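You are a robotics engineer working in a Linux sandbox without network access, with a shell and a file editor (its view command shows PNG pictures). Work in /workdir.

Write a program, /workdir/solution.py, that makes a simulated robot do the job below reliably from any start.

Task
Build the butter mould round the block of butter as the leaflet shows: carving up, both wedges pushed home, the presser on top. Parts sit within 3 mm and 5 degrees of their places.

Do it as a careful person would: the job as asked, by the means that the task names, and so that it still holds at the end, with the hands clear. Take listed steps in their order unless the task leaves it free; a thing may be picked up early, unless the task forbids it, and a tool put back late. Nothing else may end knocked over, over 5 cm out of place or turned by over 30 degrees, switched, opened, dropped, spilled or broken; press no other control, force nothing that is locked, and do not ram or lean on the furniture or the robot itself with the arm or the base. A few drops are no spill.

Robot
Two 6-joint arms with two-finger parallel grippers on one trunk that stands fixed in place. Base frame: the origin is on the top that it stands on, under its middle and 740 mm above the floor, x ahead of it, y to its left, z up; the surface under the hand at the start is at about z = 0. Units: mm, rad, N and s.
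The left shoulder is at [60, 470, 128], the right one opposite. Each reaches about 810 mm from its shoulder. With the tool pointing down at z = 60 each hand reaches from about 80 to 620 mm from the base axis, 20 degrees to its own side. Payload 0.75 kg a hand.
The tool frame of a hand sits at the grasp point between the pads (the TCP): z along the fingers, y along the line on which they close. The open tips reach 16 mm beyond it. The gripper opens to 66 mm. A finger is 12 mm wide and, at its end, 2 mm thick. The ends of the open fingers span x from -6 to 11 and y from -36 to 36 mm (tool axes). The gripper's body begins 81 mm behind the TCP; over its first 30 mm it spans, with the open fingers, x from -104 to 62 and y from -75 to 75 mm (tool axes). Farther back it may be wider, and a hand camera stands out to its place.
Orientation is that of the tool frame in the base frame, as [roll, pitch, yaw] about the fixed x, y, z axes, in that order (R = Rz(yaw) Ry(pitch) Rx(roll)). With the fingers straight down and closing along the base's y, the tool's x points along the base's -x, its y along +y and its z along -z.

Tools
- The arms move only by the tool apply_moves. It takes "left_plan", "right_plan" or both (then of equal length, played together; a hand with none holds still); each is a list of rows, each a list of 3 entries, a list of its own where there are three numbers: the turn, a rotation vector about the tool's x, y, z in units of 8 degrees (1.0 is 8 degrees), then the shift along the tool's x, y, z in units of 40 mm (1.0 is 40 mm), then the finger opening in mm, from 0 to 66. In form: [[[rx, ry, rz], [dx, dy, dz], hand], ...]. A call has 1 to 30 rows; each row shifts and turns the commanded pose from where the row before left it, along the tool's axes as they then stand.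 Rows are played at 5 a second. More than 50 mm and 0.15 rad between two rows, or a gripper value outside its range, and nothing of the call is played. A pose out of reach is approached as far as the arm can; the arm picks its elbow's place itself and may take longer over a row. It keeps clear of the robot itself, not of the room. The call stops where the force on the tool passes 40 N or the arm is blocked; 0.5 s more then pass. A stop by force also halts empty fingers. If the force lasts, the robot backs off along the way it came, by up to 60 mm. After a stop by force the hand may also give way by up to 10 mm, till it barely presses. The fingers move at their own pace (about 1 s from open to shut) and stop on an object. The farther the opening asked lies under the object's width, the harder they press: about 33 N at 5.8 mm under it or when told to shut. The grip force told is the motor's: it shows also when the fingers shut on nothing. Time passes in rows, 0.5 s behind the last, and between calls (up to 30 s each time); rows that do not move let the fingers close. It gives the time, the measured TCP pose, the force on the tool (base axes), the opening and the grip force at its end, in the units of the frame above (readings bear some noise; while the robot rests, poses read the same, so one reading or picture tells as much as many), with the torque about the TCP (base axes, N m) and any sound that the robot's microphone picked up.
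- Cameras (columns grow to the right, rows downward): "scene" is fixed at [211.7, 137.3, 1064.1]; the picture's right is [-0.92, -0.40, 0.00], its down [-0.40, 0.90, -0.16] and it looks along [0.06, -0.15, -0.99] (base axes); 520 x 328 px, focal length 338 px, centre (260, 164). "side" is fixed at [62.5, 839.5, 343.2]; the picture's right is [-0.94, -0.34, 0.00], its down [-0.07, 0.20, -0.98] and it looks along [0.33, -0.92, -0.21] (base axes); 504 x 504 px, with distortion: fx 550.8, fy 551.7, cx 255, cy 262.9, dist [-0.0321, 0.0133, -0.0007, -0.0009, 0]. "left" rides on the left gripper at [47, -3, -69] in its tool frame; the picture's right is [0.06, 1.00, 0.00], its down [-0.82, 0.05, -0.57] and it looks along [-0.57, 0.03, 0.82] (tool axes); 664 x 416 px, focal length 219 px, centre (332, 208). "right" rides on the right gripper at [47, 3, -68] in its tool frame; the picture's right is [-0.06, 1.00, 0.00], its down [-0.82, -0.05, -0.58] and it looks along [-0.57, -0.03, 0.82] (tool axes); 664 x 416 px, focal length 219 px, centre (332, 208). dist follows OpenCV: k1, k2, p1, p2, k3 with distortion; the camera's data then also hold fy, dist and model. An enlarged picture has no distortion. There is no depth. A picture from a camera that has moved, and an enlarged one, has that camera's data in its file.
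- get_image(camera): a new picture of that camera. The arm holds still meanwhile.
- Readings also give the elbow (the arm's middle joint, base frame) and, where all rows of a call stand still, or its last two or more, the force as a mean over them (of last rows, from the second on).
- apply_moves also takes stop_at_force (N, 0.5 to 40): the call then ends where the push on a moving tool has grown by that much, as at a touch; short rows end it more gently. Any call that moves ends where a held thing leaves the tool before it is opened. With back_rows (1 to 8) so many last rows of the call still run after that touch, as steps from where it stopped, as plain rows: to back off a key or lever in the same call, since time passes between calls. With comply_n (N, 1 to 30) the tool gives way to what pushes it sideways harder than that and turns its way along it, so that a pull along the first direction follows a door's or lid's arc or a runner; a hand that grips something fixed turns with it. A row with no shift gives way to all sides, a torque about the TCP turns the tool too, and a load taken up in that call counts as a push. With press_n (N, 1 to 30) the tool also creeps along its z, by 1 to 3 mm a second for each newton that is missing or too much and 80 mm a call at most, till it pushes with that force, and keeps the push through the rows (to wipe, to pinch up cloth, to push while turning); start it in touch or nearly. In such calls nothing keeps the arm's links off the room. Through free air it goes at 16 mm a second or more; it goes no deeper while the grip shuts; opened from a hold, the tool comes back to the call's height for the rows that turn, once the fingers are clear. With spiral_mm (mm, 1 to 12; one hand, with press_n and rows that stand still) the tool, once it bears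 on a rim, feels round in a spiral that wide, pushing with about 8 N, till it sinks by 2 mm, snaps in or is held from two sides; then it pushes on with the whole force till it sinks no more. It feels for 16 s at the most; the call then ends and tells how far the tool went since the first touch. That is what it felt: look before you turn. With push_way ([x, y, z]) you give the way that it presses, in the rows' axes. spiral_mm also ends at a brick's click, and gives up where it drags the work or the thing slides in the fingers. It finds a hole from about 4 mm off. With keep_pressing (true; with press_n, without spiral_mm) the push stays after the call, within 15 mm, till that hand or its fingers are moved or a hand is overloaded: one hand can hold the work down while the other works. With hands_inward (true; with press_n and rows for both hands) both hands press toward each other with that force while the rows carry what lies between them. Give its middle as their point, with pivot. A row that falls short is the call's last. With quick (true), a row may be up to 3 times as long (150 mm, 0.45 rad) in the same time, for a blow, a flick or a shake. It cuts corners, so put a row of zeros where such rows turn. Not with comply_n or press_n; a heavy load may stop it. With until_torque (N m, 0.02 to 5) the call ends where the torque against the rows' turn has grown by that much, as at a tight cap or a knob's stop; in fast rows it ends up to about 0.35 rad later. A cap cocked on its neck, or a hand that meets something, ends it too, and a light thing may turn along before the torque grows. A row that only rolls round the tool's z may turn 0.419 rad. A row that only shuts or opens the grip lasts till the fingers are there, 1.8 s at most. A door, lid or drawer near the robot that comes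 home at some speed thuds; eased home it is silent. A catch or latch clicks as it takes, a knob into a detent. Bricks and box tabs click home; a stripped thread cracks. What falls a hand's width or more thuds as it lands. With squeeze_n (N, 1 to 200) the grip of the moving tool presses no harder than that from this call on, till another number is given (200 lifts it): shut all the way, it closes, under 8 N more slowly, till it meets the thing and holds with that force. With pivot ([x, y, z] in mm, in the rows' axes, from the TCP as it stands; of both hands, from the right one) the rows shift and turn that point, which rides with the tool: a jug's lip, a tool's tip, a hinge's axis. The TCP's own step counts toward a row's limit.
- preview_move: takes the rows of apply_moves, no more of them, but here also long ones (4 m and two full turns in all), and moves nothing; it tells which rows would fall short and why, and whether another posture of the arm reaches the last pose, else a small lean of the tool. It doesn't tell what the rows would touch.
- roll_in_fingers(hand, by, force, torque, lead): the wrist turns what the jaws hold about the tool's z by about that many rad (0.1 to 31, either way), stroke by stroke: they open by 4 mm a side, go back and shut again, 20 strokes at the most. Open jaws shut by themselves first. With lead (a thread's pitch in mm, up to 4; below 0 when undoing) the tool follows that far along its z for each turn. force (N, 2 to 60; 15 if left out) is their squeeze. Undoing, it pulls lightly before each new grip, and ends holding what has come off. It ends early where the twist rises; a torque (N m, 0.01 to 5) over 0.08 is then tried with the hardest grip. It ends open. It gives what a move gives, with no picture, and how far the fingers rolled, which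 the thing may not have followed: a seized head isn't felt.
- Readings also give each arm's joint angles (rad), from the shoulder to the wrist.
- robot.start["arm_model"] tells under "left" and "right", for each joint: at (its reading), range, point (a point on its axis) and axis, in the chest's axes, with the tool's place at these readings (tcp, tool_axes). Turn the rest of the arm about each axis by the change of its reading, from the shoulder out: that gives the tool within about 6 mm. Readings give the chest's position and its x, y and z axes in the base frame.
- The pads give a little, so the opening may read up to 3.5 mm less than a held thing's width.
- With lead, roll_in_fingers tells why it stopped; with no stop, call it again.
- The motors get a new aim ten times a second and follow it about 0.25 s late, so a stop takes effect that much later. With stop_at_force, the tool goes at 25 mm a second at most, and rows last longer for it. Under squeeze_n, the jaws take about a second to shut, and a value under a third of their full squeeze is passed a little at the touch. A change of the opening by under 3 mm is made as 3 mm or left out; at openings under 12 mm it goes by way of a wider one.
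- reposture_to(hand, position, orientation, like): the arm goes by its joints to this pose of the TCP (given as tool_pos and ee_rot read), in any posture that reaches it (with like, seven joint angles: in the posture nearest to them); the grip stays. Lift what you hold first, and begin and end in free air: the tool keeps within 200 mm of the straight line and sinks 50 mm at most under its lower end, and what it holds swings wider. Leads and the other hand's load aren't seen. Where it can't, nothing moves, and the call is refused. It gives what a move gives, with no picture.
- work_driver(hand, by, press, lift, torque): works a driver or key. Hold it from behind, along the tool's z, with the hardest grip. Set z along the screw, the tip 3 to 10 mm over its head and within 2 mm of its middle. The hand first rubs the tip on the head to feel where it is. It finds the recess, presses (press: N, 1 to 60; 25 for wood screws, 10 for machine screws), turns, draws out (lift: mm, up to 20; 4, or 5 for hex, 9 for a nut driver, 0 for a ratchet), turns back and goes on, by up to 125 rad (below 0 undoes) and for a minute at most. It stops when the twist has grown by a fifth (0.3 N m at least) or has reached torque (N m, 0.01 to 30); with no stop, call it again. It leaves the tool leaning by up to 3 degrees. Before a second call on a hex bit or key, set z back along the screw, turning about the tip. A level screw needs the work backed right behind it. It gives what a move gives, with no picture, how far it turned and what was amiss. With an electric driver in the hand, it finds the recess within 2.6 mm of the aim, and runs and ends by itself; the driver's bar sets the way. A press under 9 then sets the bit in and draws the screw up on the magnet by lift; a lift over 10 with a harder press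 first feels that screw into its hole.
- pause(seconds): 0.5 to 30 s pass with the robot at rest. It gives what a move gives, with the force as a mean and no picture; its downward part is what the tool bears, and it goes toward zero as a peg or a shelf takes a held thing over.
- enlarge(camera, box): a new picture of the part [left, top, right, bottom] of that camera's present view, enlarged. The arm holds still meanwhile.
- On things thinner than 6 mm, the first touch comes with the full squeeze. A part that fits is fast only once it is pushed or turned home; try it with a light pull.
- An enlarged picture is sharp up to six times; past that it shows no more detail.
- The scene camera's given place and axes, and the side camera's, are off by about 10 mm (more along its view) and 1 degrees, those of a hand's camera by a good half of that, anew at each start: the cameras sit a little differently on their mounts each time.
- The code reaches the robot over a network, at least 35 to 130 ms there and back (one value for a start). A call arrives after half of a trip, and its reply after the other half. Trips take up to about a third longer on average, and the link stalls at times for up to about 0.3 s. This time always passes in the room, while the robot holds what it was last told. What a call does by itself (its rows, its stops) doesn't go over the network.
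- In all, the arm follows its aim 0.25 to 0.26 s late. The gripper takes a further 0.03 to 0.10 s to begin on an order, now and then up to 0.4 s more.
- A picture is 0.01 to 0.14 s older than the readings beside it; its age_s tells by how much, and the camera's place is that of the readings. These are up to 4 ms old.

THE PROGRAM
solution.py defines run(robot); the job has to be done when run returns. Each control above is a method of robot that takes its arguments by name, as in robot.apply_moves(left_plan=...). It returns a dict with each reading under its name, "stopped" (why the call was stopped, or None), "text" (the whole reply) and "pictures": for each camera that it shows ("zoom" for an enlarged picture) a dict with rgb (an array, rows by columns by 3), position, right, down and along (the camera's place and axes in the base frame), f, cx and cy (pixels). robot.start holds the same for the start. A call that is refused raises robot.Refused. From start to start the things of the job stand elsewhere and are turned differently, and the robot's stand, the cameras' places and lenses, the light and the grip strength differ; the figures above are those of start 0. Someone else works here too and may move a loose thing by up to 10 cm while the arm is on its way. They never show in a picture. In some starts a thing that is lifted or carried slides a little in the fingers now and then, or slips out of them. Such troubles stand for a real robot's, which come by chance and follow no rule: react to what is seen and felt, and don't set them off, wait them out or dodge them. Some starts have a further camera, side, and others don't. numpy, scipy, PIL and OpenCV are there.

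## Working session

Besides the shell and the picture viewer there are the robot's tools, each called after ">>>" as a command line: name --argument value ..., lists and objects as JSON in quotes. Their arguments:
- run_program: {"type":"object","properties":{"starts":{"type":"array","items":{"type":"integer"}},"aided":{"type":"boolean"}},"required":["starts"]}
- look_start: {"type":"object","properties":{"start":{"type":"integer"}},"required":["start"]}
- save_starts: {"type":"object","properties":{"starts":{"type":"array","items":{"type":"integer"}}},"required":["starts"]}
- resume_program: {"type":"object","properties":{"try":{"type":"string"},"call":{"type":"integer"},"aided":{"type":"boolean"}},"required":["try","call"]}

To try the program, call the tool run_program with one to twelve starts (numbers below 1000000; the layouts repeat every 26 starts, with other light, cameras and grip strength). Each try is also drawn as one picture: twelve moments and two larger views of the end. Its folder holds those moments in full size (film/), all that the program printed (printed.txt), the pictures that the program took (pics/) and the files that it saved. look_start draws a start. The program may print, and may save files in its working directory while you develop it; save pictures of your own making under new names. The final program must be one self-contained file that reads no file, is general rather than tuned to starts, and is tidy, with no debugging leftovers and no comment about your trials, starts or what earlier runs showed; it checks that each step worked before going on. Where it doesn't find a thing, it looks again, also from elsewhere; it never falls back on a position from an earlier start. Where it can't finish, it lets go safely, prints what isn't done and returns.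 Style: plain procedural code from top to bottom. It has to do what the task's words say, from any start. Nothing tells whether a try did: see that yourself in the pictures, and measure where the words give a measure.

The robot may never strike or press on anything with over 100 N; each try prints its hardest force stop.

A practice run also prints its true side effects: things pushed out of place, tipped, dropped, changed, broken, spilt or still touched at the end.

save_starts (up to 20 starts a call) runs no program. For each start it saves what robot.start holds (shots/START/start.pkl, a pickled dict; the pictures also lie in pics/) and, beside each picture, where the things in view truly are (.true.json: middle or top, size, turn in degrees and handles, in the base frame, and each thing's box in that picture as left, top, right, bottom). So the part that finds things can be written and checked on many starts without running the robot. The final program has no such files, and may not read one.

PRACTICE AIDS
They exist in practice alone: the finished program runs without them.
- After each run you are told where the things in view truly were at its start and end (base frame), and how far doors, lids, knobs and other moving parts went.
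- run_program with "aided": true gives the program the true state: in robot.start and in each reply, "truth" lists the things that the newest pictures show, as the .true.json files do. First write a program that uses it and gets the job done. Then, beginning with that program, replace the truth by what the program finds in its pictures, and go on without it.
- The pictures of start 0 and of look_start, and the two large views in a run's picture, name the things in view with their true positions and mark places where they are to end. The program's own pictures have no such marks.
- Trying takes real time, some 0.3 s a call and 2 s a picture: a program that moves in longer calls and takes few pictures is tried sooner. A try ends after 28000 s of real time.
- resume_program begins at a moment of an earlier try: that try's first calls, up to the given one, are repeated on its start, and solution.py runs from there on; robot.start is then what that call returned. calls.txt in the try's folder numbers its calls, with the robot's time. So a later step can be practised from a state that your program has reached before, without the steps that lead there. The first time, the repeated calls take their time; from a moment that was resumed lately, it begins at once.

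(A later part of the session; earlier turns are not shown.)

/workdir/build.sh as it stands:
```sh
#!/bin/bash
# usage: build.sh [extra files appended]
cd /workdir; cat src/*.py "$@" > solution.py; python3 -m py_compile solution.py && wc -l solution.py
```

>>> run_program --starts '[13,14,15,16,17,18,19,20,21,22,23,24]' --aided false

```text
start 13: the program ran to its end; ended at 1188 s after 815 calls; force stops 0; side effects: none; picture: runs/045_start13/film.png
truly, at the start (base frame, mm): butter mould bed middle [382.0, -30.0, 32.0], turned -74.0 degrees; carved wheat plate middle [121.0, 41.0, 8.0], turned 82.0 degrees; block of cold butter middle [71.0, 295.0, 22.0], turned 59.0 degrees; grooved side board middle [396.0, 254.0, 61.0], turned -94.0 degrees; grooved side board middle [448.0, 251.0, 61.0], turned -94.0 degrees; end board middle [386.0, -241.0, 48.0], turned 5.0 degrees; end board middle [437.0, -236.0, 48.0], turned 5.0 degrees; wedge middle [541.0, -363.0, 57.0], turned -95.0 degrees; tie bar middle [257.0, -499.0, 8.0], turned 39.0 degrees; wedge middle [536.0, -425.0, 57.0], turned -95.0 degrees; tie bar middle [223.0, -112.0, 8.0], turned 40.0 degrees; presser middle [202.0, -257.0, 30.0], turned 149.0 degrees; long drying block middle [422.0, 252.0, 12.0], turned -94.0 degrees; short drying block middle [411.0, -238.0, 12.0], turned -85.0 degrees; butter slab middle [270.0, 320.0, 3.0], turned -90.0 degrees; leaflet middle [606.0, -94.0, 133.0], turned -85.0 degrees
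truly, at the end (base frame, mm): butter mould bed middle [382.0, -31.0, 32.0], turned -74.0 degrees; carved wheat plate middle [383.0, -31.0, 26.0], turned -74.0 degrees; block of cold butter middle [383.0, -31.0, 55.0], turned -74.0 degrees; grooved side board middle [348.0, -41.0, 65.0], turned 106.0 degrees; grooved side board middle [417.0, -22.0, 65.0], turned -74.0 degrees; end board middle [365.0, 32.0, 58.0], turned -75.0 degrees; end board middle [400.0, -94.0, 58.0], turned -74.0 degrees; wedge middle [428.0, -17.0, 67.0], turned -74.0 degrees; tie bar middle [404.0, -109.0, 105.0], turned -74.0 degrees; wedge middle [336.0, -45.0, 67.0], turned -74.0 degrees; tie bar middle [360.0, 45.0, 105.0], turned 106.0 degrees; presser middle [381.0, -32.0, 107.0], turned -74.0 degrees; butter slab middle [270.0, 320.0, 3.0], turned -90.0 degrees; long drying block middle [419.0, 253.0, 12.0], turned -94.0 degrees; short drying block middle [408.0, -239.0, 12.0], turned -85.0 degrees
Trouble: the wedge and the mould do not look as expected
Trouble: the right hand did not get hold of the wedge
Trouble: the wedge is not where it was
Done: the mould is built.

start 14: the program ran to its end; ended at 999 s after 630 calls; force stops 0; side effects: none; picture: runs/045_start14/film.png
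truly, at the start (base frame, mm): butter mould bed middle [407.0, -8.0, 32.0], turned 61.0 degrees; carved wheat plate middle [213.0, 84.0, 8.0], turned -22.0 degrees; block of cold butter middle [186.0, 340.0, 28.0], turned 123.0 degrees; grooved side board middle [358.0, 241.0, 61.0], turned -95.0 degrees; grooved side board middle [410.0, 237.0, 61.0], turned -95.0 degrees; end board middle [294.0, -260.0, 48.0], turned 16.0 degrees; end board middle [344.0, -246.0, 48.0], turned 16.0 degrees; wedge middle [435.0, -382.0, 57.0], turned -113.0 degrees; tie bar middle [181.0, -318.0, 8.0], turned 62.0 degrees; wedge middle [410.0, -439.0, 57.0], turned -113.0 degrees; tie bar middle [224.0, -418.0, 8.0], turned -163.0 degrees; presser middle [197.0, -118.0, 30.0], turned -79.0 degrees; long drying block middle [384.0, 239.0, 12.0], turned -95.0 degrees; short drying block middle [319.0, -253.0, 12.0], turned -74.0 degrees; butter slab middle [223.0, 343.0, 3.0], turned -83.0 degrees; wedge block middle [422.0, -410.0, 18.0], turned -113.0 degrees
truly, at the end (base frame, mm): butter mould bed middle [407.0, -8.0, 32.0], turned 61.0 degrees; carved wheat plate middle [407.0, -8.0, 26.0], turned 61.0 degrees; block of cold butter middle [408.0, -8.0, 55.0], turned -119.0 degrees; grooved side board middle [438.0, -26.0, 65.0], turned -119.0 degrees; grooved side board middle [375.0, 9.0, 65.0], turned 61.0 degrees; end board middle [439.0, 49.0, 58.0], turned -119.0 degrees; end board middle [375.0, -66.0, 58.0], turned 61.0 degrees; wedge middle [448.0, -32.0, 67.0], turned 61.0 degrees; tie bar middle [446.0, 62.0, 105.0], turned 61.0 degrees; wedge middle [364.0, 15.0, 67.0], turned -119.0 degrees; tie bar middle [368.0, -79.0, 105.0], turned 61.0 degrees; presser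 middle [407.0, -10.0, 107.0], turned 61.0 degrees; butter slab middle [223.0, 343.0, 3.0], turned -83.0 degrees; wedge block middle [421.0, -410.0, 18.0], turned -114.0 degrees; short drying block middle [317.0, -255.0, 12.0], turned -74.0 degrees; long drying block middle [382.0, 240.0, 12.0], turned -95.0 degrees
Done: the mould is built.

start 15: the program ran to its end; ended at 920 s after 608 calls; force stops 0; side effects: none; picture: runs/045_start15/film.png
truly, at the start (base frame, mm): butter mould bed middle [333.0, -169.0, 32.0], turned 0.0 degrees; carved wheat plate middle [127.0, -13.0, 8.0], turned -11.0 degrees; block of cold butter middle [115.0, 273.0, 22.0], turned -101.0 degrees; grooved side board middle [348.0, 73.0, 61.0], turned -114.0 degrees; grooved side board middle [395.0, 51.0, 61.0], turned -114.0 degrees; end board middle [382.0, -322.0, 48.0], turned 5.0 degrees; end board middle [434.0, -317.0, 48.0], turned 5.0 degrees; wedge middle [380.0, -418.0, 57.0], turned -90.0 degrees; tie bar middle [307.0, -471.0, 8.0], turned 161.0 degrees; wedge middle [380.0, -480.0, 57.0], turned -90.0 degrees; tie bar middle [204.0, -568.0, 8.0], turned -69.0 degrees; presser middle [271.0, -305.0, 30.0], turned -7.0 degrees; butter slab middle [270.0, 270.0, 3.0], turned -90.0 degrees; short drying block middle [408.0, -320.0, 12.0], turned -85.0 degrees; wedge block middle [380.0, -449.0, 18.0], turned -90.0 degrees; leaflet middle [587.0, -172.0, 133.0], turned -91.0 degrees
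truly, at the end (base frame, mm): butter mould bed middle [333.0, -168.0, 32.0], turned 0.0 degrees; carved wheat plate middle [334.0, -168.0, 26.0], turned 0.0 degrees; block of cold butter middle [334.0, -168.0, 55.0], turned -179.0 degrees; grooved side board middle [334.0, -133.0, 65.0], turned 0.0 degrees; grooved side board middle [334.0, -204.0, 65.0], turned 180.0 degrees; end board middle [399.0, -169.0, 58.0], turned 0.0 degrees; end board middle [269.0, -168.0, 58.0], turned -180.0 degrees; wedge middle [335.0, -121.0, 67.0], turned 0.0 degrees; tie bar middle [254.0, -168.0, 105.0], turned -1.0 degrees; wedge middle [334.0, -216.0, 67.0], turned 180.0 degrees; tie bar middle [415.0, -169.0, 105.0], turned 0.0 degrees; presser middle [333.0, -168.0, 107.0], turned 0.0 degrees; wedge block middle [378.0, -449.0, 18.0], turned -90.0 degrees; butter slab middle [270.0, 270.0, 3.0], turned -90.0 degrees; short drying block middle [406.0, -320.0, 12.0], turned -85.0 degrees
Done: the mould is built.

start 16: the program ran to its end; ended at 910 s after 576 calls; force stops 0; side effects: none; picture: runs/045_start16/film.png
truly, at the start (base frame, mm): butter mould bed middle [404.0, 36.0, 32.0], turned -13.0 degrees; carved wheat plate middle [221.0, 30.0, 8.0], turned 105.0 degrees; block of cold butter middle [230.0, 332.0, 28.0], turned -35.0 degrees; grooved side board middle [418.0, 253.0, 61.0], turned -83.0 degrees; grooved side board middle [470.0, 259.0, 61.0], turned -83.0 degrees; end board middle [270.0, -174.0, 48.0], turned -30.0 degrees; end board middle [315.0, -200.0, 48.0], turned -30.0 degrees; wedge middle [430.0, -376.0, 57.0], turned -103.0 degrees; tie bar middle [361.0, -341.0, 8.0], turned -179.0 degrees; wedge middle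 [417.0, -437.0, 57.0], turned -103.0 degrees; tie bar middle [233.0, -282.0, 8.0], turned -95.0 degrees; presser middle [211.0, -404.0, 30.0], turned -29.0 degrees; short drying block middle [293.0, -187.0, 12.0], turned -120.0 degrees; long drying block middle [444.0, 256.0, 12.0], turned -83.0 degrees; wedge block middle [424.0, -407.0, 18.0], turned -103.0 degrees; butter slab middle [267.0, 299.0, 3.0], turned -106.0 degrees
truly, at the end (base frame, mm): butter mould bed middle [405.0, 38.0, 32.0], turned -14.0 degrees; carved wheat plate middle [406.0, 38.0, 26.0], turned 166.0 degrees; block of cold butter middle [404.0, 38.0, 55.0], turned 166.0 degrees; grooved side board middle [396.0, 3.0, 65.0], turned 166.0 degrees; grooved side board middle [413.0, 73.0, 65.0], turned -14.0 degrees; end board middle [342.0, 54.0, 58.0], turned -13.0 degrees; end board middle [468.0, 23.0, 58.0], turned 166.0 degrees; wedge middle [416.0, 85.0, 67.0], turned -14.0 degrees; tie bar middle [327.0, 57.0, 105.0], turned -13.0 degrees; wedge middle [393.0, -8.0, 67.0], turned -14.0 degrees; tie bar middle [483.0, 19.0, 105.0], turned 166.0 degrees; presser middle [404.0, 37.0, 107.0], turned 166.0 degrees; butter slab middle [267.0, 299.0, 3.0], turned -106.0 degrees; wedge block middle [421.0, -411.0, 18.0], turned -104.0 degrees; short drying block middle [292.0, -189.0, 12.0], turned -120.0 degrees
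Trouble: the plate is not where it was
Done: the mould is built.

start 17: the program ran to its end; ended at 1549 s after 943 calls; force stops 0; side effects: none; picture: runs/045_start17/film.png
truly, at the start (base frame, mm): butter mould bed middle [294.0, 66.0, 32.0], turned 97.0 degrees; carved wheat plate middle [249.0, 263.0, 8.0], turned -105.0 degrees; block of cold butter middle [102.0, 234.0, 22.0], turned 82.0 degrees; grooved side board middle [419.0, 316.0, 61.0], turned -78.0 degrees; grooved side board middle [470.0, 327.0, 61.0], turned -78.0 degrees; end board middle [409.0, -135.0, 48.0], turned 11.0 degrees; end board middle [460.0, -126.0, 48.0], turned 11.0 degrees; wedge middle [442.0, -276.0, 57.0], turned -96.0 degrees; tie bar middle [78.0, -318.0, 8.0], turned 126.0 degrees; wedge middle [435.0, -337.0, 57.0], turned -96.0 degrees; tie bar middle [335.0, -264.0, 8.0], turned 150.0 degrees; presser middle [211.0, -134.0, 30.0], turned -29.0 degrees; short drying block middle [434.0, -131.0, 12.0], turned -79.0 degrees; long drying block middle [445.0, 322.0, 12.0], turned -78.0 degrees; butter slab middle [270.0, 420.0, 3.0], turned -90.0 degrees; wedge block middle [439.0, -306.0, 18.0], turned -96.0 degrees
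truly, at the end (base frame, mm): butter mould bed middle [294.0, 67.0, 32.0], turned 97.0 degrees; carved wheat plate middle [294.0, 66.0, 26.0], turned -83.0 degrees; block of cold butter middle [295.0, 67.0, 54.0], turned 98.0 degrees; grooved side board middle [258.0, 62.0, 65.0], turned 97.0 degrees; grooved side board middle [330.0, 71.0, 65.0], turned -83.0 degrees; end board middle [302.0, 2.0, 58.0], turned -83.0 degrees; end board middle [286.0, 132.0, 58.0], turned 97.0 degrees; wedge middle [342.0, 73.0, 67.0], turned -83.0 degrees; tie bar middle [284.0, 146.0, 105.0], turned -83.0 degrees; wedge middle [246.0, 62.0, 67.0], turned 97.0 degrees; tie bar middle [304.0, -13.0, 105.0], turned -83.0 degrees; presser middle [294.0, 67.0, 106.0], turned 97.0 degrees; butter slab middle [270.0, 420.0, 3.0], turned -90.0 degrees; wedge block middle [438.0, -306.0, 18.0], turned -96.0 degrees; long drying block middle [442.0, 322.0, 12.0], turned -78.0 degrees
Trouble: the side board slipped out of the left hand
Trouble: the left hand met something
Trouble: the left hand met something
Done: the mould is built.

start 18: the program ran to its end; ended at 1032 s after 642 calls; force stops 0; side effects: none; picture: runs/045_start18/film.png
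truly, at the start (base frame, mm): butter mould bed middle [394.0, -98.0, 32.0], turned 136.0 degrees; carved wheat plate middle [138.0, 24.0, 8.0], turned 148.0 degrees; block of cold butter middle [189.0, 319.0, 28.0], turned -166.0 degrees; grooved side board middle [383.0, 177.0, 61.0], turned -81.0 degrees; grooved side board middle [434.0, 186.0, 61.0], turned -81.0 degrees; end board middle [398.0, -335.0, 48.0], turned 2.0 degrees; end board middle [450.0, -334.0, 48.0], turned 2.0 degrees; wedge middle [414.0, -434.0, 57.0], turned -94.0 degrees; tie bar middle [252.0, -542.0, 8.0], turned -162.0 degrees; wedge middle [410.0, -496.0, 57.0], turned -94.0 degrees; tie bar middle [304.0, -301.0, 8.0], turned 172.0 degrees; presser middle [159.0, -311.0, 30.0], turned 28.0 degrees; wedge block middle [412.0, -465.0, 18.0], turned -94.0 degrees; short drying block middle [424.0, -334.0, 12.0], turned -88.0 degrees; butter slab middle [191.0, 276.0, 3.0], turned -109.0 degrees; long drying block middle [408.0, 182.0, 12.0], turned -81.0 degrees
truly, at the end (base frame, mm): butter mould bed middle [395.0, -98.0, 32.0], turned 136.0 degrees; carved wheat plate middle [396.0, -98.0, 26.0], turned 136.0 degrees; block of cold butter middle [396.0, -97.0, 55.0], turned -45.0 degrees; grooved side board middle [370.0, -124.0, 65.0], turned 136.0 degrees; grooved side board middle [420.0, -73.0, 65.0], turned -44.0 degrees; end board middle [441.0, -144.0, 58.0], turned -44.0 degrees; end board middle [348.0, -52.0, 58.0], turned -44.0 degrees; wedge middle [428.0, -64.0, 67.0], turned -44.0 degrees; tie bar middle [452.0, -155.0, 105.0], turned -44.0 degrees; wedge middle [362.0, -133.0, 67.0], turned -44.0 degrees; tie bar middle [338.0, -42.0, 105.0], turned 135.0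 degrees; presser middle [395.0, -98.0, 107.0], turned -44.0 degrees; wedge block middle [410.0, -465.0, 18.0], turned -94.0 degrees; butter slab middle [191.0, 276.0, 3.0], turned -109.0 degrees; short drying block middle [421.0, -334.0, 12.0], turned -88.0 degrees
Trouble: the presser slipped out of the right hand
Done: the mould is built.

start 19: the program ran to its end; ended at 1003 s after 689 calls; force stops 0; side effects: none; picture: runs/045_start19/film.png
truly, at the start (base frame, mm): butter mould bed middle [221.0, 56.0, 32.0], turned 157.0 degrees; carved wheat plate middle [242.0, 303.0, 8.0], turned -85.0 degrees; block of cold butter middle [107.0, 252.0, 22.0], turned -84.0 degrees; grooved side board middle [453.0, 374.0, 61.0], turned -89.0 degrees; grooved side board middle [505.0, 375.0, 61.0], turned -89.0 degrees; end board middle [387.0, -59.0, 48.0], turned 10.0 degrees; end board middle [439.0, -51.0, 48.0], turned 10.0 degrees; wedge middle [320.0, -276.0, 57.0], turned -82.0 degrees; tie bar middle [423.0, -280.0, 8.0], turned -175.0 degrees; wedge middle [329.0, -338.0, 57.0], turned -82.0 degrees; tie bar middle [528.0, -162.0, 8.0], turned -75.0 degrees; presser middle [417.0, 177.0, 30.0], turned 92.0 degrees; short drying block middle [413.0, -55.0, 12.0], turned -80.0 degrees; wedge block middle [324.0, -307.0, 18.0], turned -82.0 degrees; leaflet middle [652.0, 167.0, 133.0], turned -86.0 degrees; long drying block middle [479.0, 375.0, 12.0], turned -89.0 degrees
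truly, at the end (base frame, mm): butter mould bed middle [221.0, 58.0, 32.0], turned 157.0 degrees; carved wheat plate middle [221.0, 57.0, 26.0], turned -23.0 degrees; block of cold butter middle [220.0, 57.0, 55.0], turned -23.0 degrees; grooved side board middle [207.0, 25.0, 65.0], turned 157.0 degrees; grooved side board middle [235.0, 91.0, 65.0], turned -23.0 degrees; end board middle [281.0, 32.0, 58.0], turned -24.0 degrees; end board middle [162.0, 83.0, 58.0], turned -24.0 degrees; wedge middle [240.0, 102.0, 67.0], turned -23.0 degrees; tie bar middle [147.0, 90.0, 105.0], turned -24.0 degrees; wedge middle [201.0, 14.0, 67.0], turned -23.0 degrees; tie bar middle [295.0, 26.0, 105.0], turned -24.0 degrees; presser middle [221.0, 57.0, 107.0], turned 157.0 degrees; butter slab middle [270.0, 470.0, 3.0], turned -90.0 degrees; wedge block middle [322.0, -310.0, 18.0], turned -83.0 degrees; long drying block middle [476.0, 375.0, 12.0], turned -89.0 degrees
Trouble: the wedge does not sit right
Done: the mould is built.

start 20: the program ran to its end; ended at 1548 s after 830 calls; force stops 0; side effects: none; picture: runs/045_start20/film.png
truly, at the start (base frame, mm): butter mould bed middle [360.0, 38.0, 32.0], turned 63.0 degrees; carved wheat plate middle [161.0, 21.0, 8.0], turned -88.0 degrees; block of cold butter middle [168.0, 340.0, 27.0], turned 40.0 degrees; grooved side board middle [383.0, 327.0, 61.0], turned -99.0 degrees; grooved side board middle [435.0, 319.0, 61.0], turned -99.0 degrees; end board middle [379.0, -234.0, 48.0], turned 13.0 degrees; end board middle [429.0, -222.0, 48.0], turned 13.0 degrees; wedge middle [424.0, -360.0, 57.0], turned -119.0 degrees; tie bar middle [193.0, -328.0, 8.0], turned 109.0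 degrees; wedge middle [394.0, -414.0, 57.0], turned -119.0 degrees; tie bar middle [218.0, -433.0, 8.0], turned -178.0 degrees; presser middle [100.0, -125.0, 30.0], turned 4.0 degrees; short drying block middle [404.0, -228.0, 12.0], turned -77.0 degrees; wedge block middle [409.0, -387.0, 18.0], turned -119.0 degrees; long drying block middle [409.0, 323.0, 12.0], turned -99.0 degrees; leaflet middle [636.0, -108.0, 133.0], turned -94.0 degrees
truly, at the end (base frame, mm): butter mould bed middle [315.0, 4.0, 32.0], turned 63.0 degrees; carved wheat plate middle [315.0, 3.0, 26.0], turned -117.0 degrees; block of cold butter middle [151.0, 359.0, 25.0], turned 48.0 degrees; grooved side board middle [383.0, 327.0, 61.0], turned -99.0 degrees; grooved side board middle [435.0, 319.0, 61.0], turned -99.0 degrees; end board middle [379.0, -234.0, 48.0], turned 13.0 degrees; end board middle [429.0, -222.0, 48.0], turned 13.0 degrees; wedge middle [424.0, -360.0, 57.0], turned -119.0 degrees; tie bar middle [193.0, -328.0, 8.0], turned 109.0 degrees; wedge middle [394.0, -414.0, 57.0], turned -119.0 degrees; tie bar middle [218.0, -433.0, 8.0], turned -178.0 degrees; presser middle [100.0, -125.0, 30.0], turned 4.0 degrees; butter slab middle [199.0, 300.0, 3.0], turned -121.0 degrees; wedge block middle [409.0, -387.0, 18.0], turned -119.0 degrees; long drying block middle [409.0, 323.0, 12.0], turned -99.0 degrees; short drying block middle [404.0, -228.0, 12.0], turned -77.0 degrees
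Trouble: the left hand did not get hold of the plate
Trouble: the left hand did not get hold of the plate
Trouble: the plate and the mould do not look as expected
Trouble: the left hand did not get hold of the butter
Trouble: neither hand can take the butter
Trouble: neither hand can take the butter
Trouble: neither hand can take the butter
Trouble: neither hand can take the butter
Trouble: neither hand can take the butter
Trouble: neither hand can take the butter
Trouble: neither hand can take the butter
Trouble: neither hand can take the butter
Trouble: neither hand can take the butter
Trouble: neither hand can take the butter
Trouble: neither hand can take the butter
Trouble: neither hand can take the butter
Trouble: neither hand can take the butter
Not done: butter, side board, end board, wedge, tie bar, presser

start 21: the program ran to its end; ended at 1009 s after 674 calls; force stops 0; side effects: none; picture: runs/045_start21/film.png
truly, at the start (base frame, mm): butter mould bed middle [254.0, -39.0, 32.0], turned -87.0 degrees; carved wheat plate middle [383.0, -104.0, 8.0], turned 77.0 degrees; block of cold butter middle [40.0, 216.0, 26.0], turned 79.0 degrees; grooved side board middle [339.0, 219.0, 61.0], turned -109.0 degrees; grooved side board middle [389.0, 202.0, 61.0], turned -109.0 degrees; end board middle [264.0, -252.0, 48.0], turned 3.0 degrees; end board middle [316.0, -249.0, 48.0], turned 3.0 degrees; wedge middle [373.0, -392.0, 57.0], turned -83.0 degrees; tie bar middle [239.0, -394.0, 8.0], turned 78.0 degrees; wedge middle [381.0, -453.0, 57.0], turned -83.0 degrees; tie bar middle [442.0, -291.0, 8.0], turned 178.0 degrees; presser middle [138.0, -254.0, 30.0], turned -7.0 degrees; leaflet middle [578.0, 30.0, 133.0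], turned -95.0 degrees; wedge block middle [377.0, -423.0, 18.0], turned -83.0 degrees; short drying block middle [290.0, -251.0, 12.0], turned -87.0 degrees; long drying block middle [364.0, 211.0, 12.0], turned -109.0 degrees
truly, at the end (base frame, mm): butter mould bed middle [254.0, -39.0, 32.0], turned -87.0 degrees; carved wheat plate middle [254.0, -38.0, 26.0], turned -87.0 degrees; block of cold butter middle [255.0, -39.0, 55.0], turned 93.0 degrees; grooved side board middle [290.0, -36.0, 65.0], turned -87.0 degrees; grooved side board middle [218.0, -40.0, 65.0], turned 93.0 degrees; end board middle [257.0, -104.0, 58.0], turned 93.0 degrees; end board middle [250.0, 27.0, 58.0], turned 93.0 degrees; wedge middle [302.0, -37.0, 67.0], turned 93.0 degrees; tie bar middle [249.0, 43.0, 105.0], turned -87.0 degrees; wedge middle [206.0, -40.0, 67.0], turned 93.0 degrees; tie bar middle [258.0, -118.0, 105.0], turned -87.0 degrees; presser middle [255.0, -38.0, 107.0], turned 93.0 degrees; wedge block middle [376.0, -422.0, 18.0], turned -83.0 degrees; short drying block middle [289.0, -252.0, 12.0], turned -87.0 degrees; butter slab middle [97.0, 267.0, 3.0], turned -67.0 degrees; long drying block middle [362.0, 212.0, 12.0], turned -109.0 degrees
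Trouble: the plate slipped out of the right hand
Done: the mould is built.

start 22: the program ran to its end; ended at 1349 s after 935 calls; force stops 0; side effects: none; picture: runs/045_start22/film.png
truly, at the start (base frame, mm): butter mould bed middle [395.0, -43.0, 32.0], turned 106.0 degrees; carved wheat plate middle [234.0, -62.0, 8.0], turned -84.0 degrees; block of cold butter middle [169.0, 303.0, 26.0], turned -147.0 degrees; grooved side board middle [389.0, 198.0, 61.0], turned -85.0 degrees; grooved side board middle [441.0, 203.0, 61.0], turned -85.0 degrees; end board middle [390.0, -301.0, 48.0], turned -2.0 degrees; end board middle [442.0, -303.0, 48.0], turned -2.0 degrees; wedge middle [346.0, -407.0, 57.0], turned -111.0 degrees; tie bar middle [213.0, -539.0, 8.0], turned 156.0 degrees; wedge middle [324.0, -465.0, 57.0], turned -111.0 degrees; tie bar middle [453.0, -571.0, 8.0], turned 66.0 degrees; presser middle [184.0, -236.0, 30.0], turned -110.0 degrees; long drying block middle [415.0, 201.0, 12.0], turned -85.0 degrees; butter slab middle [221.0, 236.0, 3.0], turned -107.0 degrees; leaflet middle [667.0, -56.0, 133.0], turned -90.0 degrees; short drying block middle [416.0, -302.0, 12.0], turned -92.0 degrees
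truly, at the end (base frame, mm): butter mould bed middle [398.0, -41.0, 32.0], turned 106.0 degrees; carved wheat plate middle [398.0, -40.0, 26.0], turned -74.0 degrees; block of cold butter middle [398.0, -42.0, 55.0], turned 106.0 degrees; grooved side board middle [433.0, -30.0, 65.0], turned -74.0 degrees; grooved side board middle [364.0, -50.0, 65.0], turned 106.0 degrees; end board middle [380.0, 23.0, 58.0], turned 106.0 degrees; end board middle [416.0, -104.0, 58.0], turned 106.0 degrees; wedge middle [352.0, -54.0, 67.0], turned -74.0 degrees; tie bar middle [420.0, -118.0, 105.0], turned 107.0 degrees; wedge middle [444.0, -27.0, 67.0], turned -74.0 degrees; tie bar middle [376.0, 37.0, 105.0], turned -73.0 degrees; presser middle [399.0, -38.0, 107.0], turned -74.0 degrees; wedge block middle [332.0, -437.0, 18.0], turned -111.0 degrees; butter slab middle [221.0, 236.0, 3.0], turned -107.0 degrees; short drying block middle [415.0, -303.0, 12.0], turned -92.0 degrees
Trouble: the tie bar slipped out of the right hand
Trouble: neither hand can take the tie bar
Done: the mould is built.

start 23: the program ran to its end; ended at 1199 s after 684 calls; force stops 0; side effects: none; picture: runs/045_start23/film.png
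truly, at the start (base frame, mm): butter mould bed middle [360.0, 183.0, 32.0], turned 20.0 degrees; carved wheat plate middle [101.0, 220.0, 8.0], turned -86.0 degrees; block of cold butter middle [213.0, 559.0, 28.0], turned -66.0 degrees; grooved side board middle [350.0, 419.0, 61.0], turned -92.0 degrees; grooved side board middle [402.0, 417.0, 61.0], turned -92.0 degrees; end board middle [302.0, 7.0, 48.0], turned -5.0 degrees; end board middle [353.0, 2.0, 48.0], turned -5.0 degrees; wedge middle [435.0, -265.0, 57.0], turned -86.0 degrees; tie bar middle [234.0, -122.0, 8.0], turned -60.0 degrees; wedge middle [440.0, -327.0, 57.0], turned -86.0 degrees; tie bar middle [475.0, -142.0, 8.0], turned 90.0 degrees; presser middle [231.0, -237.0, 30.0], turned -31.0 degrees; short drying block middle [328.0, 4.0, 12.0], turned -95.0 degrees; long drying block middle [376.0, 418.0, 12.0], turned -92.0 degrees; wedge block middle [438.0, -296.0, 18.0], turned -86.0 degrees; leaflet middle [625.0, 193.0, 133.0], turned -87.0 degrees
truly, at the end (base frame, mm): butter mould bed middle [360.0, 182.0, 32.0], turned 20.0 degrees; carved wheat plate middle [361.0, 183.0, 26.0], turned 20.0 degrees; block of cold butter middle [360.0, 183.0, 55.0], turned -160.0 degrees; grooved side board middle [348.0, 216.0, 65.0], turned 20.0 degrees; grooved side board middle [372.0, 149.0, 65.0], turned -160.0 degrees; end board middle [422.0, 205.0, 58.0], turned 20.0 degrees; end board middle [299.0, 160.0, 58.0], turned 20.0 degrees; wedge middle [376.0, 137.0, 67.0], turned 20.0 degrees; tie bar middle [435.0, 210.0, 105.0], turned -160.0 degrees; wedge middle [344.0, 228.0, 67.0], turned 20.0 degrees; tie bar middle [284.0, 155.0, 105.0], turned -160.0 degrees; presser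 middle [360.0, 181.0, 107.0], turned -160.0 degrees; butter slab middle [238.0, 494.0, 3.0], turned -101.0 degrees; long drying block middle [372.0, 418.0, 12.0], turned -92.0 degrees; wedge block middle [436.0, -296.0, 18.0], turned -86.0 degrees
Trouble: the tie bar slipped out of the right hand
Done: the mould is built.

start 24: the program ran to its end; ended at 1166 s after 784 calls; force stops 0; side effects: none; picture: runs/045_start24/film.png
truly, at the start (base frame, mm): butter mould bed middle [365.0, -54.0, 32.0], turned 161.0 degrees; carved wheat plate middle [133.0, 85.0, 8.0], turned 11.0 degrees; block of cold butter middle [221.0, 393.0, 27.0], turned -8.0 degrees; grooved side board middle [435.0, 187.0, 61.0], turned -84.0 degrees; grooved side board middle [487.0, 192.0, 61.0], turned -84.0 degrees; end board middle [303.0, -245.0, 48.0], turned 24.0 degrees; end board middle [350.0, -223.0, 48.0], turned 24.0 degrees; wedge middle [394.0, -346.0, 57.0], turned -84.0 degrees; tie bar middle [482.0, -317.0, 8.0], turned 8.0 degrees; wedge middle [401.0, -408.0, 57.0], turned -84.0 degrees; tie bar middle [134.0, -327.0, 8.0], turned -58.0 degrees; presser middle [88.0, -194.0, 30.0], turned 67.0 degrees; wedge block middle [397.0, -377.0, 18.0], turned -84.0 degrees; short drying block middle [326.0, -234.0, 12.0], turned -66.0 degrees; long drying block middle [461.0, 189.0, 12.0], turned -84.0 degrees; leaflet middle [639.0, -33.0, 133.0], turned -87.0 degrees
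truly, at the end (base frame, mm): butter mould bed middle [366.0, -54.0, 32.0], turned 161.0 degrees; carved wheat plate middle [367.0, -54.0, 26.0], turned 161.0 degrees; block of cold butter middle [366.0, -53.0, 55.0], turned 161.0 degrees; grooved side board middle [354.0, -88.0, 65.0], turned 161.0 degrees; grooved side board middle [378.0, -20.0, 65.0], turned -19.0 degrees; end board middle [304.0, -32.0, 58.0], turned -19.0 degrees; end board middle [427.0, -76.0, 58.0], turned -20.0 degrees; wedge middle [382.0, -9.0, 67.0], turned -19.0 degrees; tie bar middle [441.0, -80.0, 105.0], turned 161.0 degrees; wedge middle [350.0, -99.0, 67.0], turned 161.0 degrees; tie bar middle [289.0, -27.0, 105.0], turned 161.0 degrees; presser middle [365.0, -54.0, 107.0], turned -19.0 degrees; butter slab middle [256.0, 328.0, 3.0], turned -104.0 degrees; wedge block middle [394.0, -377.0, 18.0], turned -84.0 degrees; short drying block middle [325.0, -235.0, 12.0], turned -65.0 degrees
Trouble: the wedge slipped out of the right hand
Done: the mould is built.
```

View /workdir/runs/045_start20/film.png

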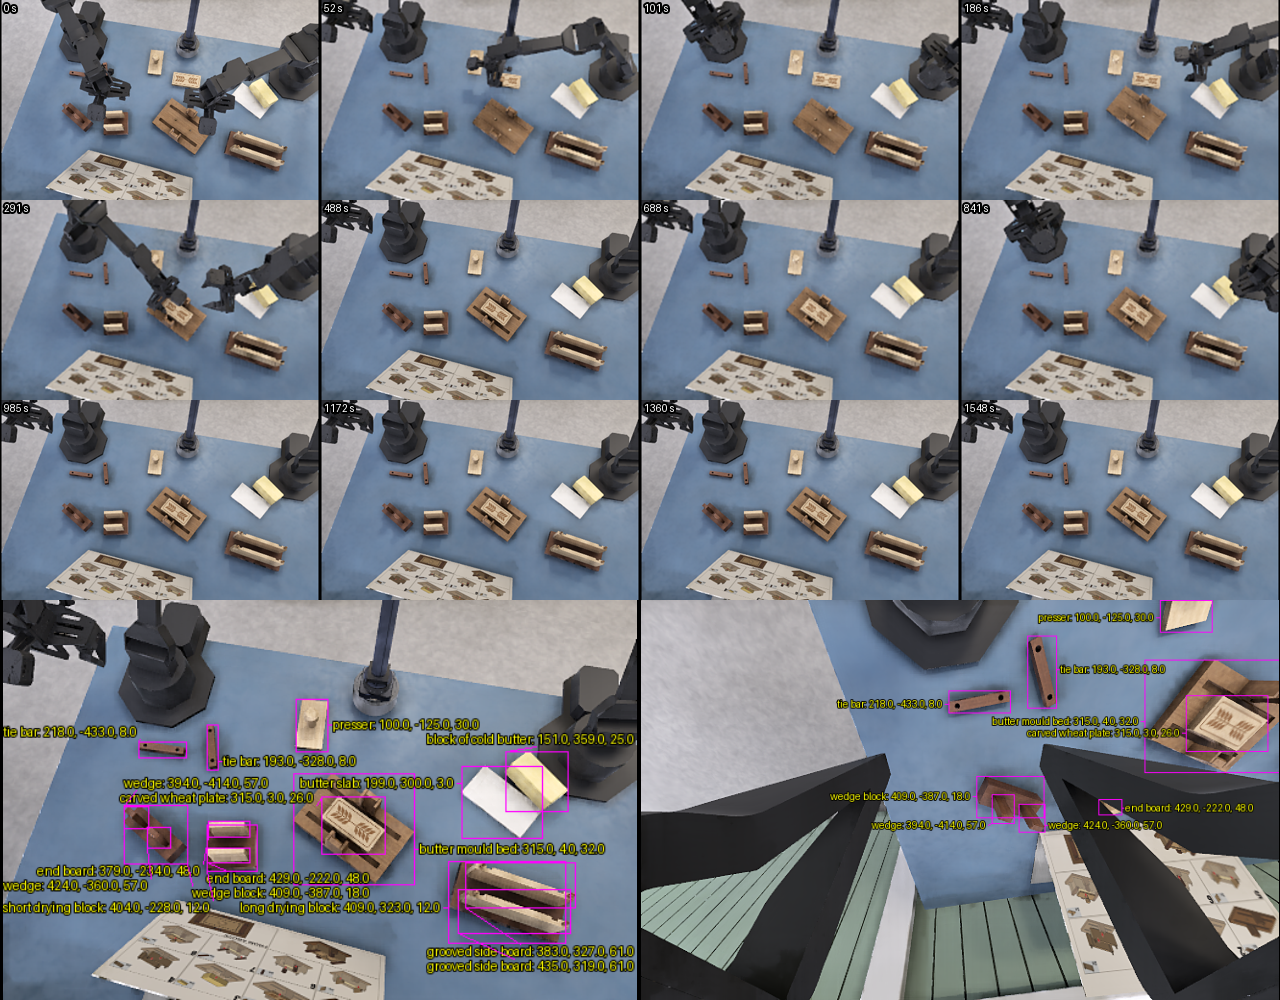

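```bash
cd /workdir; ls runs/045_start20 runs/045_start20/film; ls runs/045_start20/pics | wc -l; sed -n 120,200p dev/dbg.py; head -5 runs/045_start20/calls.txt | cut -c1-200
```

```text
runs/045_start20:
calls.txt
film
film.png
pics
printed.txt
solution.py

runs/045_start20/film:
00_0s.png
01_52s.png
02_101s.png
03_186s.png
04_291s.png
05_488s.png
06_688s.png
07_841s.png
08_985s.png
09_1172s.png
10_1360s.png
11_1548s.png
1124
_recover=recover
def recover(sort):
    _pickle.dump(snapshot(),open('state%03d.pkl'%_CALL[0],'wb'))
    for p in LOST: print('LOSTAT',p,fmt(LOST[p]),'from',fmt(NODES[p]['origin']))
    _recover(sort)
_locate=locate
def locate(part,views):
    snap=snapshot(); t=_time.time(); r=_locate(part,views); truth=None
    T=world(part); c=corners_of([part]); 
    if _LOG[0]:
        truth=[t for t in LINK['robot'].get_image(camera='scene').get('truth',[]) if TRUE.get(t['name'])==kind(part)] or [t for t in (_TRUTH[0] or (0,[]))[1] if TRUE.get(t['name'])==kind(part)]
        _pickle.dump((snap,part,[dict(v,rgb=v['rgb'].astype(np.uint8),marks=None) for v in views],truth),open('locate%03d.pkl'%_CALL[0],'wb'))
    print('LOCATE c%d'%_CALL[0],part,'%.2f'%r,len(views),carry(T,np.array([0,0,max(b[5] for b in BOXES[kind(part)])/2])),'yaw %.0f tilt %.0f z %.0f..%.0f'%(np.degrees(heading(T)),np.degrees(np.arccos(T[2,2])),c[:,2].min(),c[:,2].max()),'%.0fs'%(_time.time()-t),*['TRUTH %s %s %s %s'%(t['centre'],t['yaw'],t['tilt'],t['foot_top_z']) for t in truth or []])
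    return r
_run=run
def run(robot):
    t=_time.time(); _LOG[0]=open('log.txt','w')
    try: _run(_Robot(robot))
    except Trouble as e: print('GAVE UP',e)
    finally:
        _pickle.dump(_REC,open('looks.pkl','wb')); _say('real %.0f s, cpu %.0f s'%(_time.time()-t,_time.process_time()),'seated',len(SEATED),'looks',_N[0])
1 0.1 s enlarge
2 0.3 s enlarge
3 5.5 s apply_moves
4 9.7 s apply_moves
5 9.8 s get_image
```

```bash
cd /workdir; ./build.sh dev/dbg.py
```

```text
2260 solution.py
```

>>> run_program --starts '[20]' --aided true

```text
start 20: the program ran to its end; ended at 1648 s after 891 calls; force stops 0; side effects: mould butter is still touched; picture: runs/046_start20/film.png
truly, at the start (base frame, mm): butter mould bed middle [360.0, 38.0, 32.0], turned 63.0 degrees; carved wheat plate middle [161.0, 21.0, 8.0], turned -88.0 degrees; block of cold butter middle [168.0, 340.0, 27.0], turned 40.0 degrees; grooved side board middle [383.0, 327.0, 61.0], turned -99.0 degrees; grooved side board middle [435.0, 319.0, 61.0], turned -99.0 degrees; end board middle [379.0, -234.0, 48.0], turned 13.0 degrees; end board middle [429.0, -222.0, 48.0], turned 13.0 degrees; wedge middle [424.0, -360.0, 57.0], turned -119.0 degrees; tie bar middle [193.0, -328.0, 8.0], turned 109.0 degrees; wedge middle [394.0, -414.0, 57.0], turned -119.0 degrees; tie bar middle [218.0, -433.0, 8.0], turned -178.0 degrees; presser middle [100.0, -125.0, 30.0], turned 4.0 degrees; short drying block middle [404.0, -228.0, 12.0], turned -77.0 degrees; wedge block middle [409.0, -387.0, 18.0], turned -119.0 degrees; long drying block middle [409.0, 323.0, 12.0], turned -99.0 degrees; leaflet middle [636.0, -108.0, 133.0], turned -94.0 degrees
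truly, at the end (base frame, mm): butter mould bed middle [360.0, 38.0, 32.0], turned 63.0 degrees; carved wheat plate middle [360.0, 38.0, 26.0], turned -117.0 degrees; block of cold butter middle [146.0, 355.0, 25.0], turned 46.0 degrees; grooved side board middle [383.0, 327.0, 61.0], turned -99.0 degrees; grooved side board middle [435.0, 319.0, 61.0], turned -99.0 degrees; end board middle [379.0, -234.0, 48.0], turned 13.0 degrees; end board middle [429.0, -222.0, 48.0], turned 13.0 degrees; wedge middle [424.0, -360.0, 57.0], turned -119.0 degrees; tie bar middle [193.0, -328.0, 8.0], turned 109.0 degrees; wedge middle [394.0, -414.0, 57.0], turned -119.0 degrees; tie bar middle [218.0, -433.0, 8.0], turned -178.0 degrees; presser middle [100.0, -125.0, 30.0], turned 4.0 degrees; butter slab middle [199.0, 300.0, 3.0], turned -121.0 degrees; wedge block middle [409.0, -387.0, 18.0], turned -119.0 degrees; long drying block middle [409.0, 323.0, 12.0], turned -99.0 degrees; short drying block middle [404.0, -228.0, 12.0], turned -77.0 degrees
c47 Trouble: the left hand did not get hold of the plate
c73 Trouble: the left hand did not get hold of the plate
c193 Trouble: the left hand did not get hold of the butter
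c204 Trouble: neither hand can take the butter
c272 Trouble: the left hand did not get hold of the butter
c379 Trouble: the left hand did not get hold of the butter
c431 Trouble: neither hand can take the butter
c480 Trouble: neither hand can take the butter
c533 Trouble: neither hand can take the butter
c585 Trouble: neither hand can take the butter
c638 Trouble: neither hand can take the butter
c689 Trouble: neither hand can take the butter
c740 Trouble: neither hand can take the butter
c790 Trouble: neither hand can take the butter
c839 Trouble: neither hand can take the butter
c890 Trouble: neither hand can take the butter
c891 Not done: butter, side board, end board, wedge, tie bar, presser
real 1948 s, cpu 752 s seated 1 looks 24
```

```bash
cd /workdir; cut -c1-220 runs/046_start20/log.txt | head -80
```

```text
SEARCH scene camera 10 missing []
PLAN c28 plate left 1.7 at[30. -0.  8.] z[-0.2  0.  -1. ] x[-1.   0.   0.2] 1s
  look000 c32  0.96 v0.96 l[1.0 -1.3 -0.8|0.2 -0.2 -0.1] go
  look001 c36  0.97 v0.97 go 1.7-1 1.7-0 1.0+2
  look002 c41  0.97 v0.97 go 2.6+6 2.5-2 0.5-3 1.3+1
Trouble: the left hand did not get hold of the plate
SEARCH scene camera 1 missing [] ('slab', '[205.4 304.2 -0.0|0.0 -0.0 -122.0]')
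PLAN c59 plate left 1.7 at[-30.  -0.   8.] z[ 0.2 -0.  -1. ] x[ 1.  -0.   0.2] 1s
  look003 c62  0.96 v0.96 l[-1.0 -1.0 1.9|0.2 0.1 0.0] go 2.4+2 0.5-1 2.1+1
  look004 c66  0.97 v0.97 go 1.4-1 1.9-1 0.4-1
  look005 c68  0.97 v0.97 go 0.8-0
Trouble: the left hand did not get hold of the plate
LOSTAT plate [151.5 21.5 -0.0|0.0 0.0 -89.4] from [163.0 26.4 -0.0|0.0 -0.0 -89.5]
LOCATE c100 plate 0.98 3 [162.3  26.6   7.6] yaw 91 tilt 0 z 0..15 5s TRUTH [161.0, 21.0, 8.0] -88.0 0 [0.0, 15.0]
LOCATE c126 plate 0.84 4 [162.3  26.7   7.6] yaw -89 tilt 0 z 0..15 5s TRUTH [161.0, 21.0, 8.0] -88.0 0 [0.0, 15.0]
PLAN c126 plate right 2.0 at[30. -0.  8.] z[-0.3 -0.  -0.9] x[ 0.9 -0.  -0.3] 2s
  look006 c129  0.97 v0.97 r[0.1 -3.2 -0.1|0.2 0.1 0.0] go 0.9+1 1.3-2
  look007 c132  0.94 v0.94 go 1.7+2 1.4-1
  look008 c135  0.92 v0.92 go 1.5-2 1.2-1
  look009 c149  0.89 v0.91,0.94 r[-5.3 -2.2 0.8|0.5 0.3 -0.4] l[-8.8 -3.1 -4.3|0.7 -0.4 -0.1] g[-0.7 0.0 -0.3|-0.5 0.2 0.2] go 2.6-1 1.6-1 1.6-1 1.8-1 2.0-0 1.4-1 2.4-4
  look010 c155  0.95 v0.96,0.96 go 1.4+3 1.8-0 0.4-2 0.5-1
      misfit 1.4 2.1 [0.5 1.4 -1.7|0.1 -0.4 0.0]
  look011 c163  0.95 v0.96,0.96 go 1.9-2 0.8-1 1.1-1 0.9-1 1.2+1 2.3-1
      misfit 1.9 1.1 [1.8 0.3 -0.6|0.0 -0.4 0.1]
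  look012 c167  0.98 v0.97,0.97 go 1.9-1 0.6+0
      misfit 0.7 1.1 [-0.3 0.2 0.8|0.1 0.2 0.3]
  look013 c174  0.96 v0.94,0.95 go 2.8+5 1.6+1 2.2+4 2.5+3 2.2+3
      misfit 1.3 0.4 [-0.7 -0.7 0.1|0.3 0.2 0.2]
  look014 c180  0.97 v0.96,0.95 go 0.8+2 2.5+1
      misfit 0.7 0.3 [0.2 -0.4 -0.1|-0.1 0.1 0.2]
PLAN c180 butter left 5.2 at[-12.  -0.  33.] z[ 0.6 -0.2 -0.8] x[ 0.8 -0.   0.6] 16s
  look015 c184  0.60 v0.60 / 0.58 v0.58 / 0.83 v0.83 l[-1.6 -1.4 1.0|0.3 -0.2 0.1] go
  look016 c186  0.93 v0.93 go 0.8+1
  look017 c188  0.97 v0.97 go 0.6+1
Trouble: the left hand did not get hold of the butter
SEARCH scene camera 1 missing [] ('butter', '[155.5 364.0 0.0|0.4 0.7 -130.4]')
PLAN c204 none for ['butter'] 15s
Trouble: neither hand can take the butter
LOSTAT butter [155.5 364.0 0.0|0.4 0.7 -130.4] from [175.8 343.8 5.7|6.0 -7.4 -140.3]
LOCATE c229 butter 0.93 3 [158.  362.3  25.7] yaw -130 tilt 7 z 0..51 6s TRUTH [152.0, 357.0, 25.0] 50.0 6 [0.0, 51.0]
LOCATE c254 butter 0.75 3 [159.2 361.4  28.1] yaw 50 tilt 5 z 3..53 6s TRUTH [152.0, 357.0, 25.0] 50.0 6 [0.0, 51.0]
PLAN c254 none for {'butter'} 58s
  look018 c259  0.91 v0.91 l[3.3 0.8 3.4|-0.0 0.1 -0.1] go 1.0+1 3.5-2
  look019 c262  0.94 v0.94 go 2.3-1 1.4+0
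  look020 c265  0.94 v0.94 go 2.2+1 0.8-2
Trouble: the left hand did not get hold of the butter
LOSTAT butter [157.8 359.0 7.2|-6.7 -2.3 47.1] from [160.6 360.0 6.2|-5.0 -1.7 49.9]
LOCATE c299 butter 0.98 3 [171.6 377.3  26.7] yaw 30 tilt 6 z 0..53 6s TRUTH [166.0, 372.0, 26.0] 30.0 5 [0.0, 52.0]
LOCATE c323 butter 0.53 4 [171.5 376.9  27.1] yaw 30 tilt 7 z 0..54 6s TRUTH [166.0, 372.0, 26.0] 30.0 5 [0.0, 52.0]
LOCATE c338 butter 0.95 3 [170.4 377.2  26.6] yaw 30 tilt 5 z 0..53 6s TRUTH [166.0, 372.0, 26.0] 30.0 5 [0.0, 52.0]
LOCATE c364 butter 0.68 4 [170.2 377.4  26.9] yaw -150 tilt 2 z 3..51 6s TRUTH [166.0, 372.0, 26.0] 30.0 5 [0.0, 52.0]
PLAN c364 none for {'butter'} 49s
  look021 c369  0.87 v0.87 l[-0.8 -0.4 -0.1|0.1 -0.1 -0.0] go 1.8-1 1.9-0 1.2+0 1.6-0
  look022 c371  0.93 v0.93 go 0.9+0
  look023 c373  0.53 v0.53 / 0.83 v0.83 go 1.2+1
Trouble: the left hand did not get hold of the butter
LOSTAT butter [173.6 372.6 -6.3|4.5 -3.7 -148.2] from [171.0 377.5 4.9|2.7 -0.4 -150.3]
LOCATE c406 butter 0.94 3 [150.7 359.9  26.1] yaw 46 tilt 7 z 0..52 5s TRUTH [146.0, 355.0, 25.0] 47.0 5 [0.0, 51.0]
LOCATE c431 butter 0.62 4 [151.7 359.5  26.4] yaw -134 tilt 4 z 2..51 6s TRUTH [146.0, 355.0, 25.0] 47.0 5 [0.0, 51.0]
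PLAN c431 none for {'butter'} 18s
Trouble: neither hand can take the butter
LOSTAT butter [152.7 358.3 4.4|1.7 -4.9 -134.1] from [171.0 377.5 4.9|2.7 -0.4 -150.3]
LOCATE c457 butter 0.93 3 [151.3 360.1  25.8] yaw 46 tilt 7 z 0..52 6s TRUTH [146.0, 355.0, 25.0] 47.0 5 [0.0, 51.0]
LOCATE c480 butter 0.66 3 [152.  359.8  27. ] yaw 47 tilt 4 z 3..51 5s TRUTH [146.0, 355.0, 25.0] 47.0 5 [0.0, 51.0]
PLAN c480 none for {'butter'} 18s
Trouble: neither hand can take the butter
LOSTAT butter [153.0 358.6 5.0|-4.0 -1.3 46.7] from [171.0 377.5 4.9|2.7 -0.4 -150.3]
LOCATE c506 butter 0.93 3 [151.  360.   25.8] yaw -134 tilt 7 z 0..52 5s TRUTH [146.0, 355.0, 25.0] 47.0 5 [0.0, 51.0]
LOCATE c533 butter 0.66 4 [152.  360.1  27.3] yaw 46 tilt 5 z 3..52 7s TRUTH [146.0, 355.0, 25.0] 47.0 5 [0.0, 51.0]
PLAN c533 none for {'butter'} 16s
Trouble: neither hand can take the butter
LOSTAT butter [153.4 358.8 5.4|-4.6 -2.1 45.9] from [171.0 377.5 4.9|2.7 -0.4 -150.3]
LOCATE c559 butter 0.93 3 [151.1 359.8  25.9] yaw 46 tilt 7 z 0..52 7s TRUTH [146.0, 355.0, 25.0] 47.0 5 [0.0, 51.0]
LOCATE c585 butter 0.78 4 [151.4 360.   26.2] yaw 45 tilt 7 z 0..52 8s TRUTH [146.0, 355.0, 25.0] 47.0 5 [0.0, 51.0]
PLAN c585 none for {'butter'} 18s
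Trouble: neither hand can take the butter
LOSTAT butter [153.6 358.6 4.4|-5.9 -3.8 45.3] from [171.0 377.5 4.9|2.7 -0.4 -150.3]
LOCATE c611 butter 0.93 3 [151.1 359.8  25.8] yaw 46 tilt 7 z 0..52 6s TRUTH [146.0, 355.0, 25.0] 47.0 5 [0.0, 51.0]
LOCATE c638 butter 0.79 3 [152.2 359.3  27.7] yaw -134 tilt 4 z 4..51 6s TRUTH [146.0, 355.0, 25.0] 47.0 5 [0.0, 51.0]
PLAN c638 none for {'butter'} 18s
```

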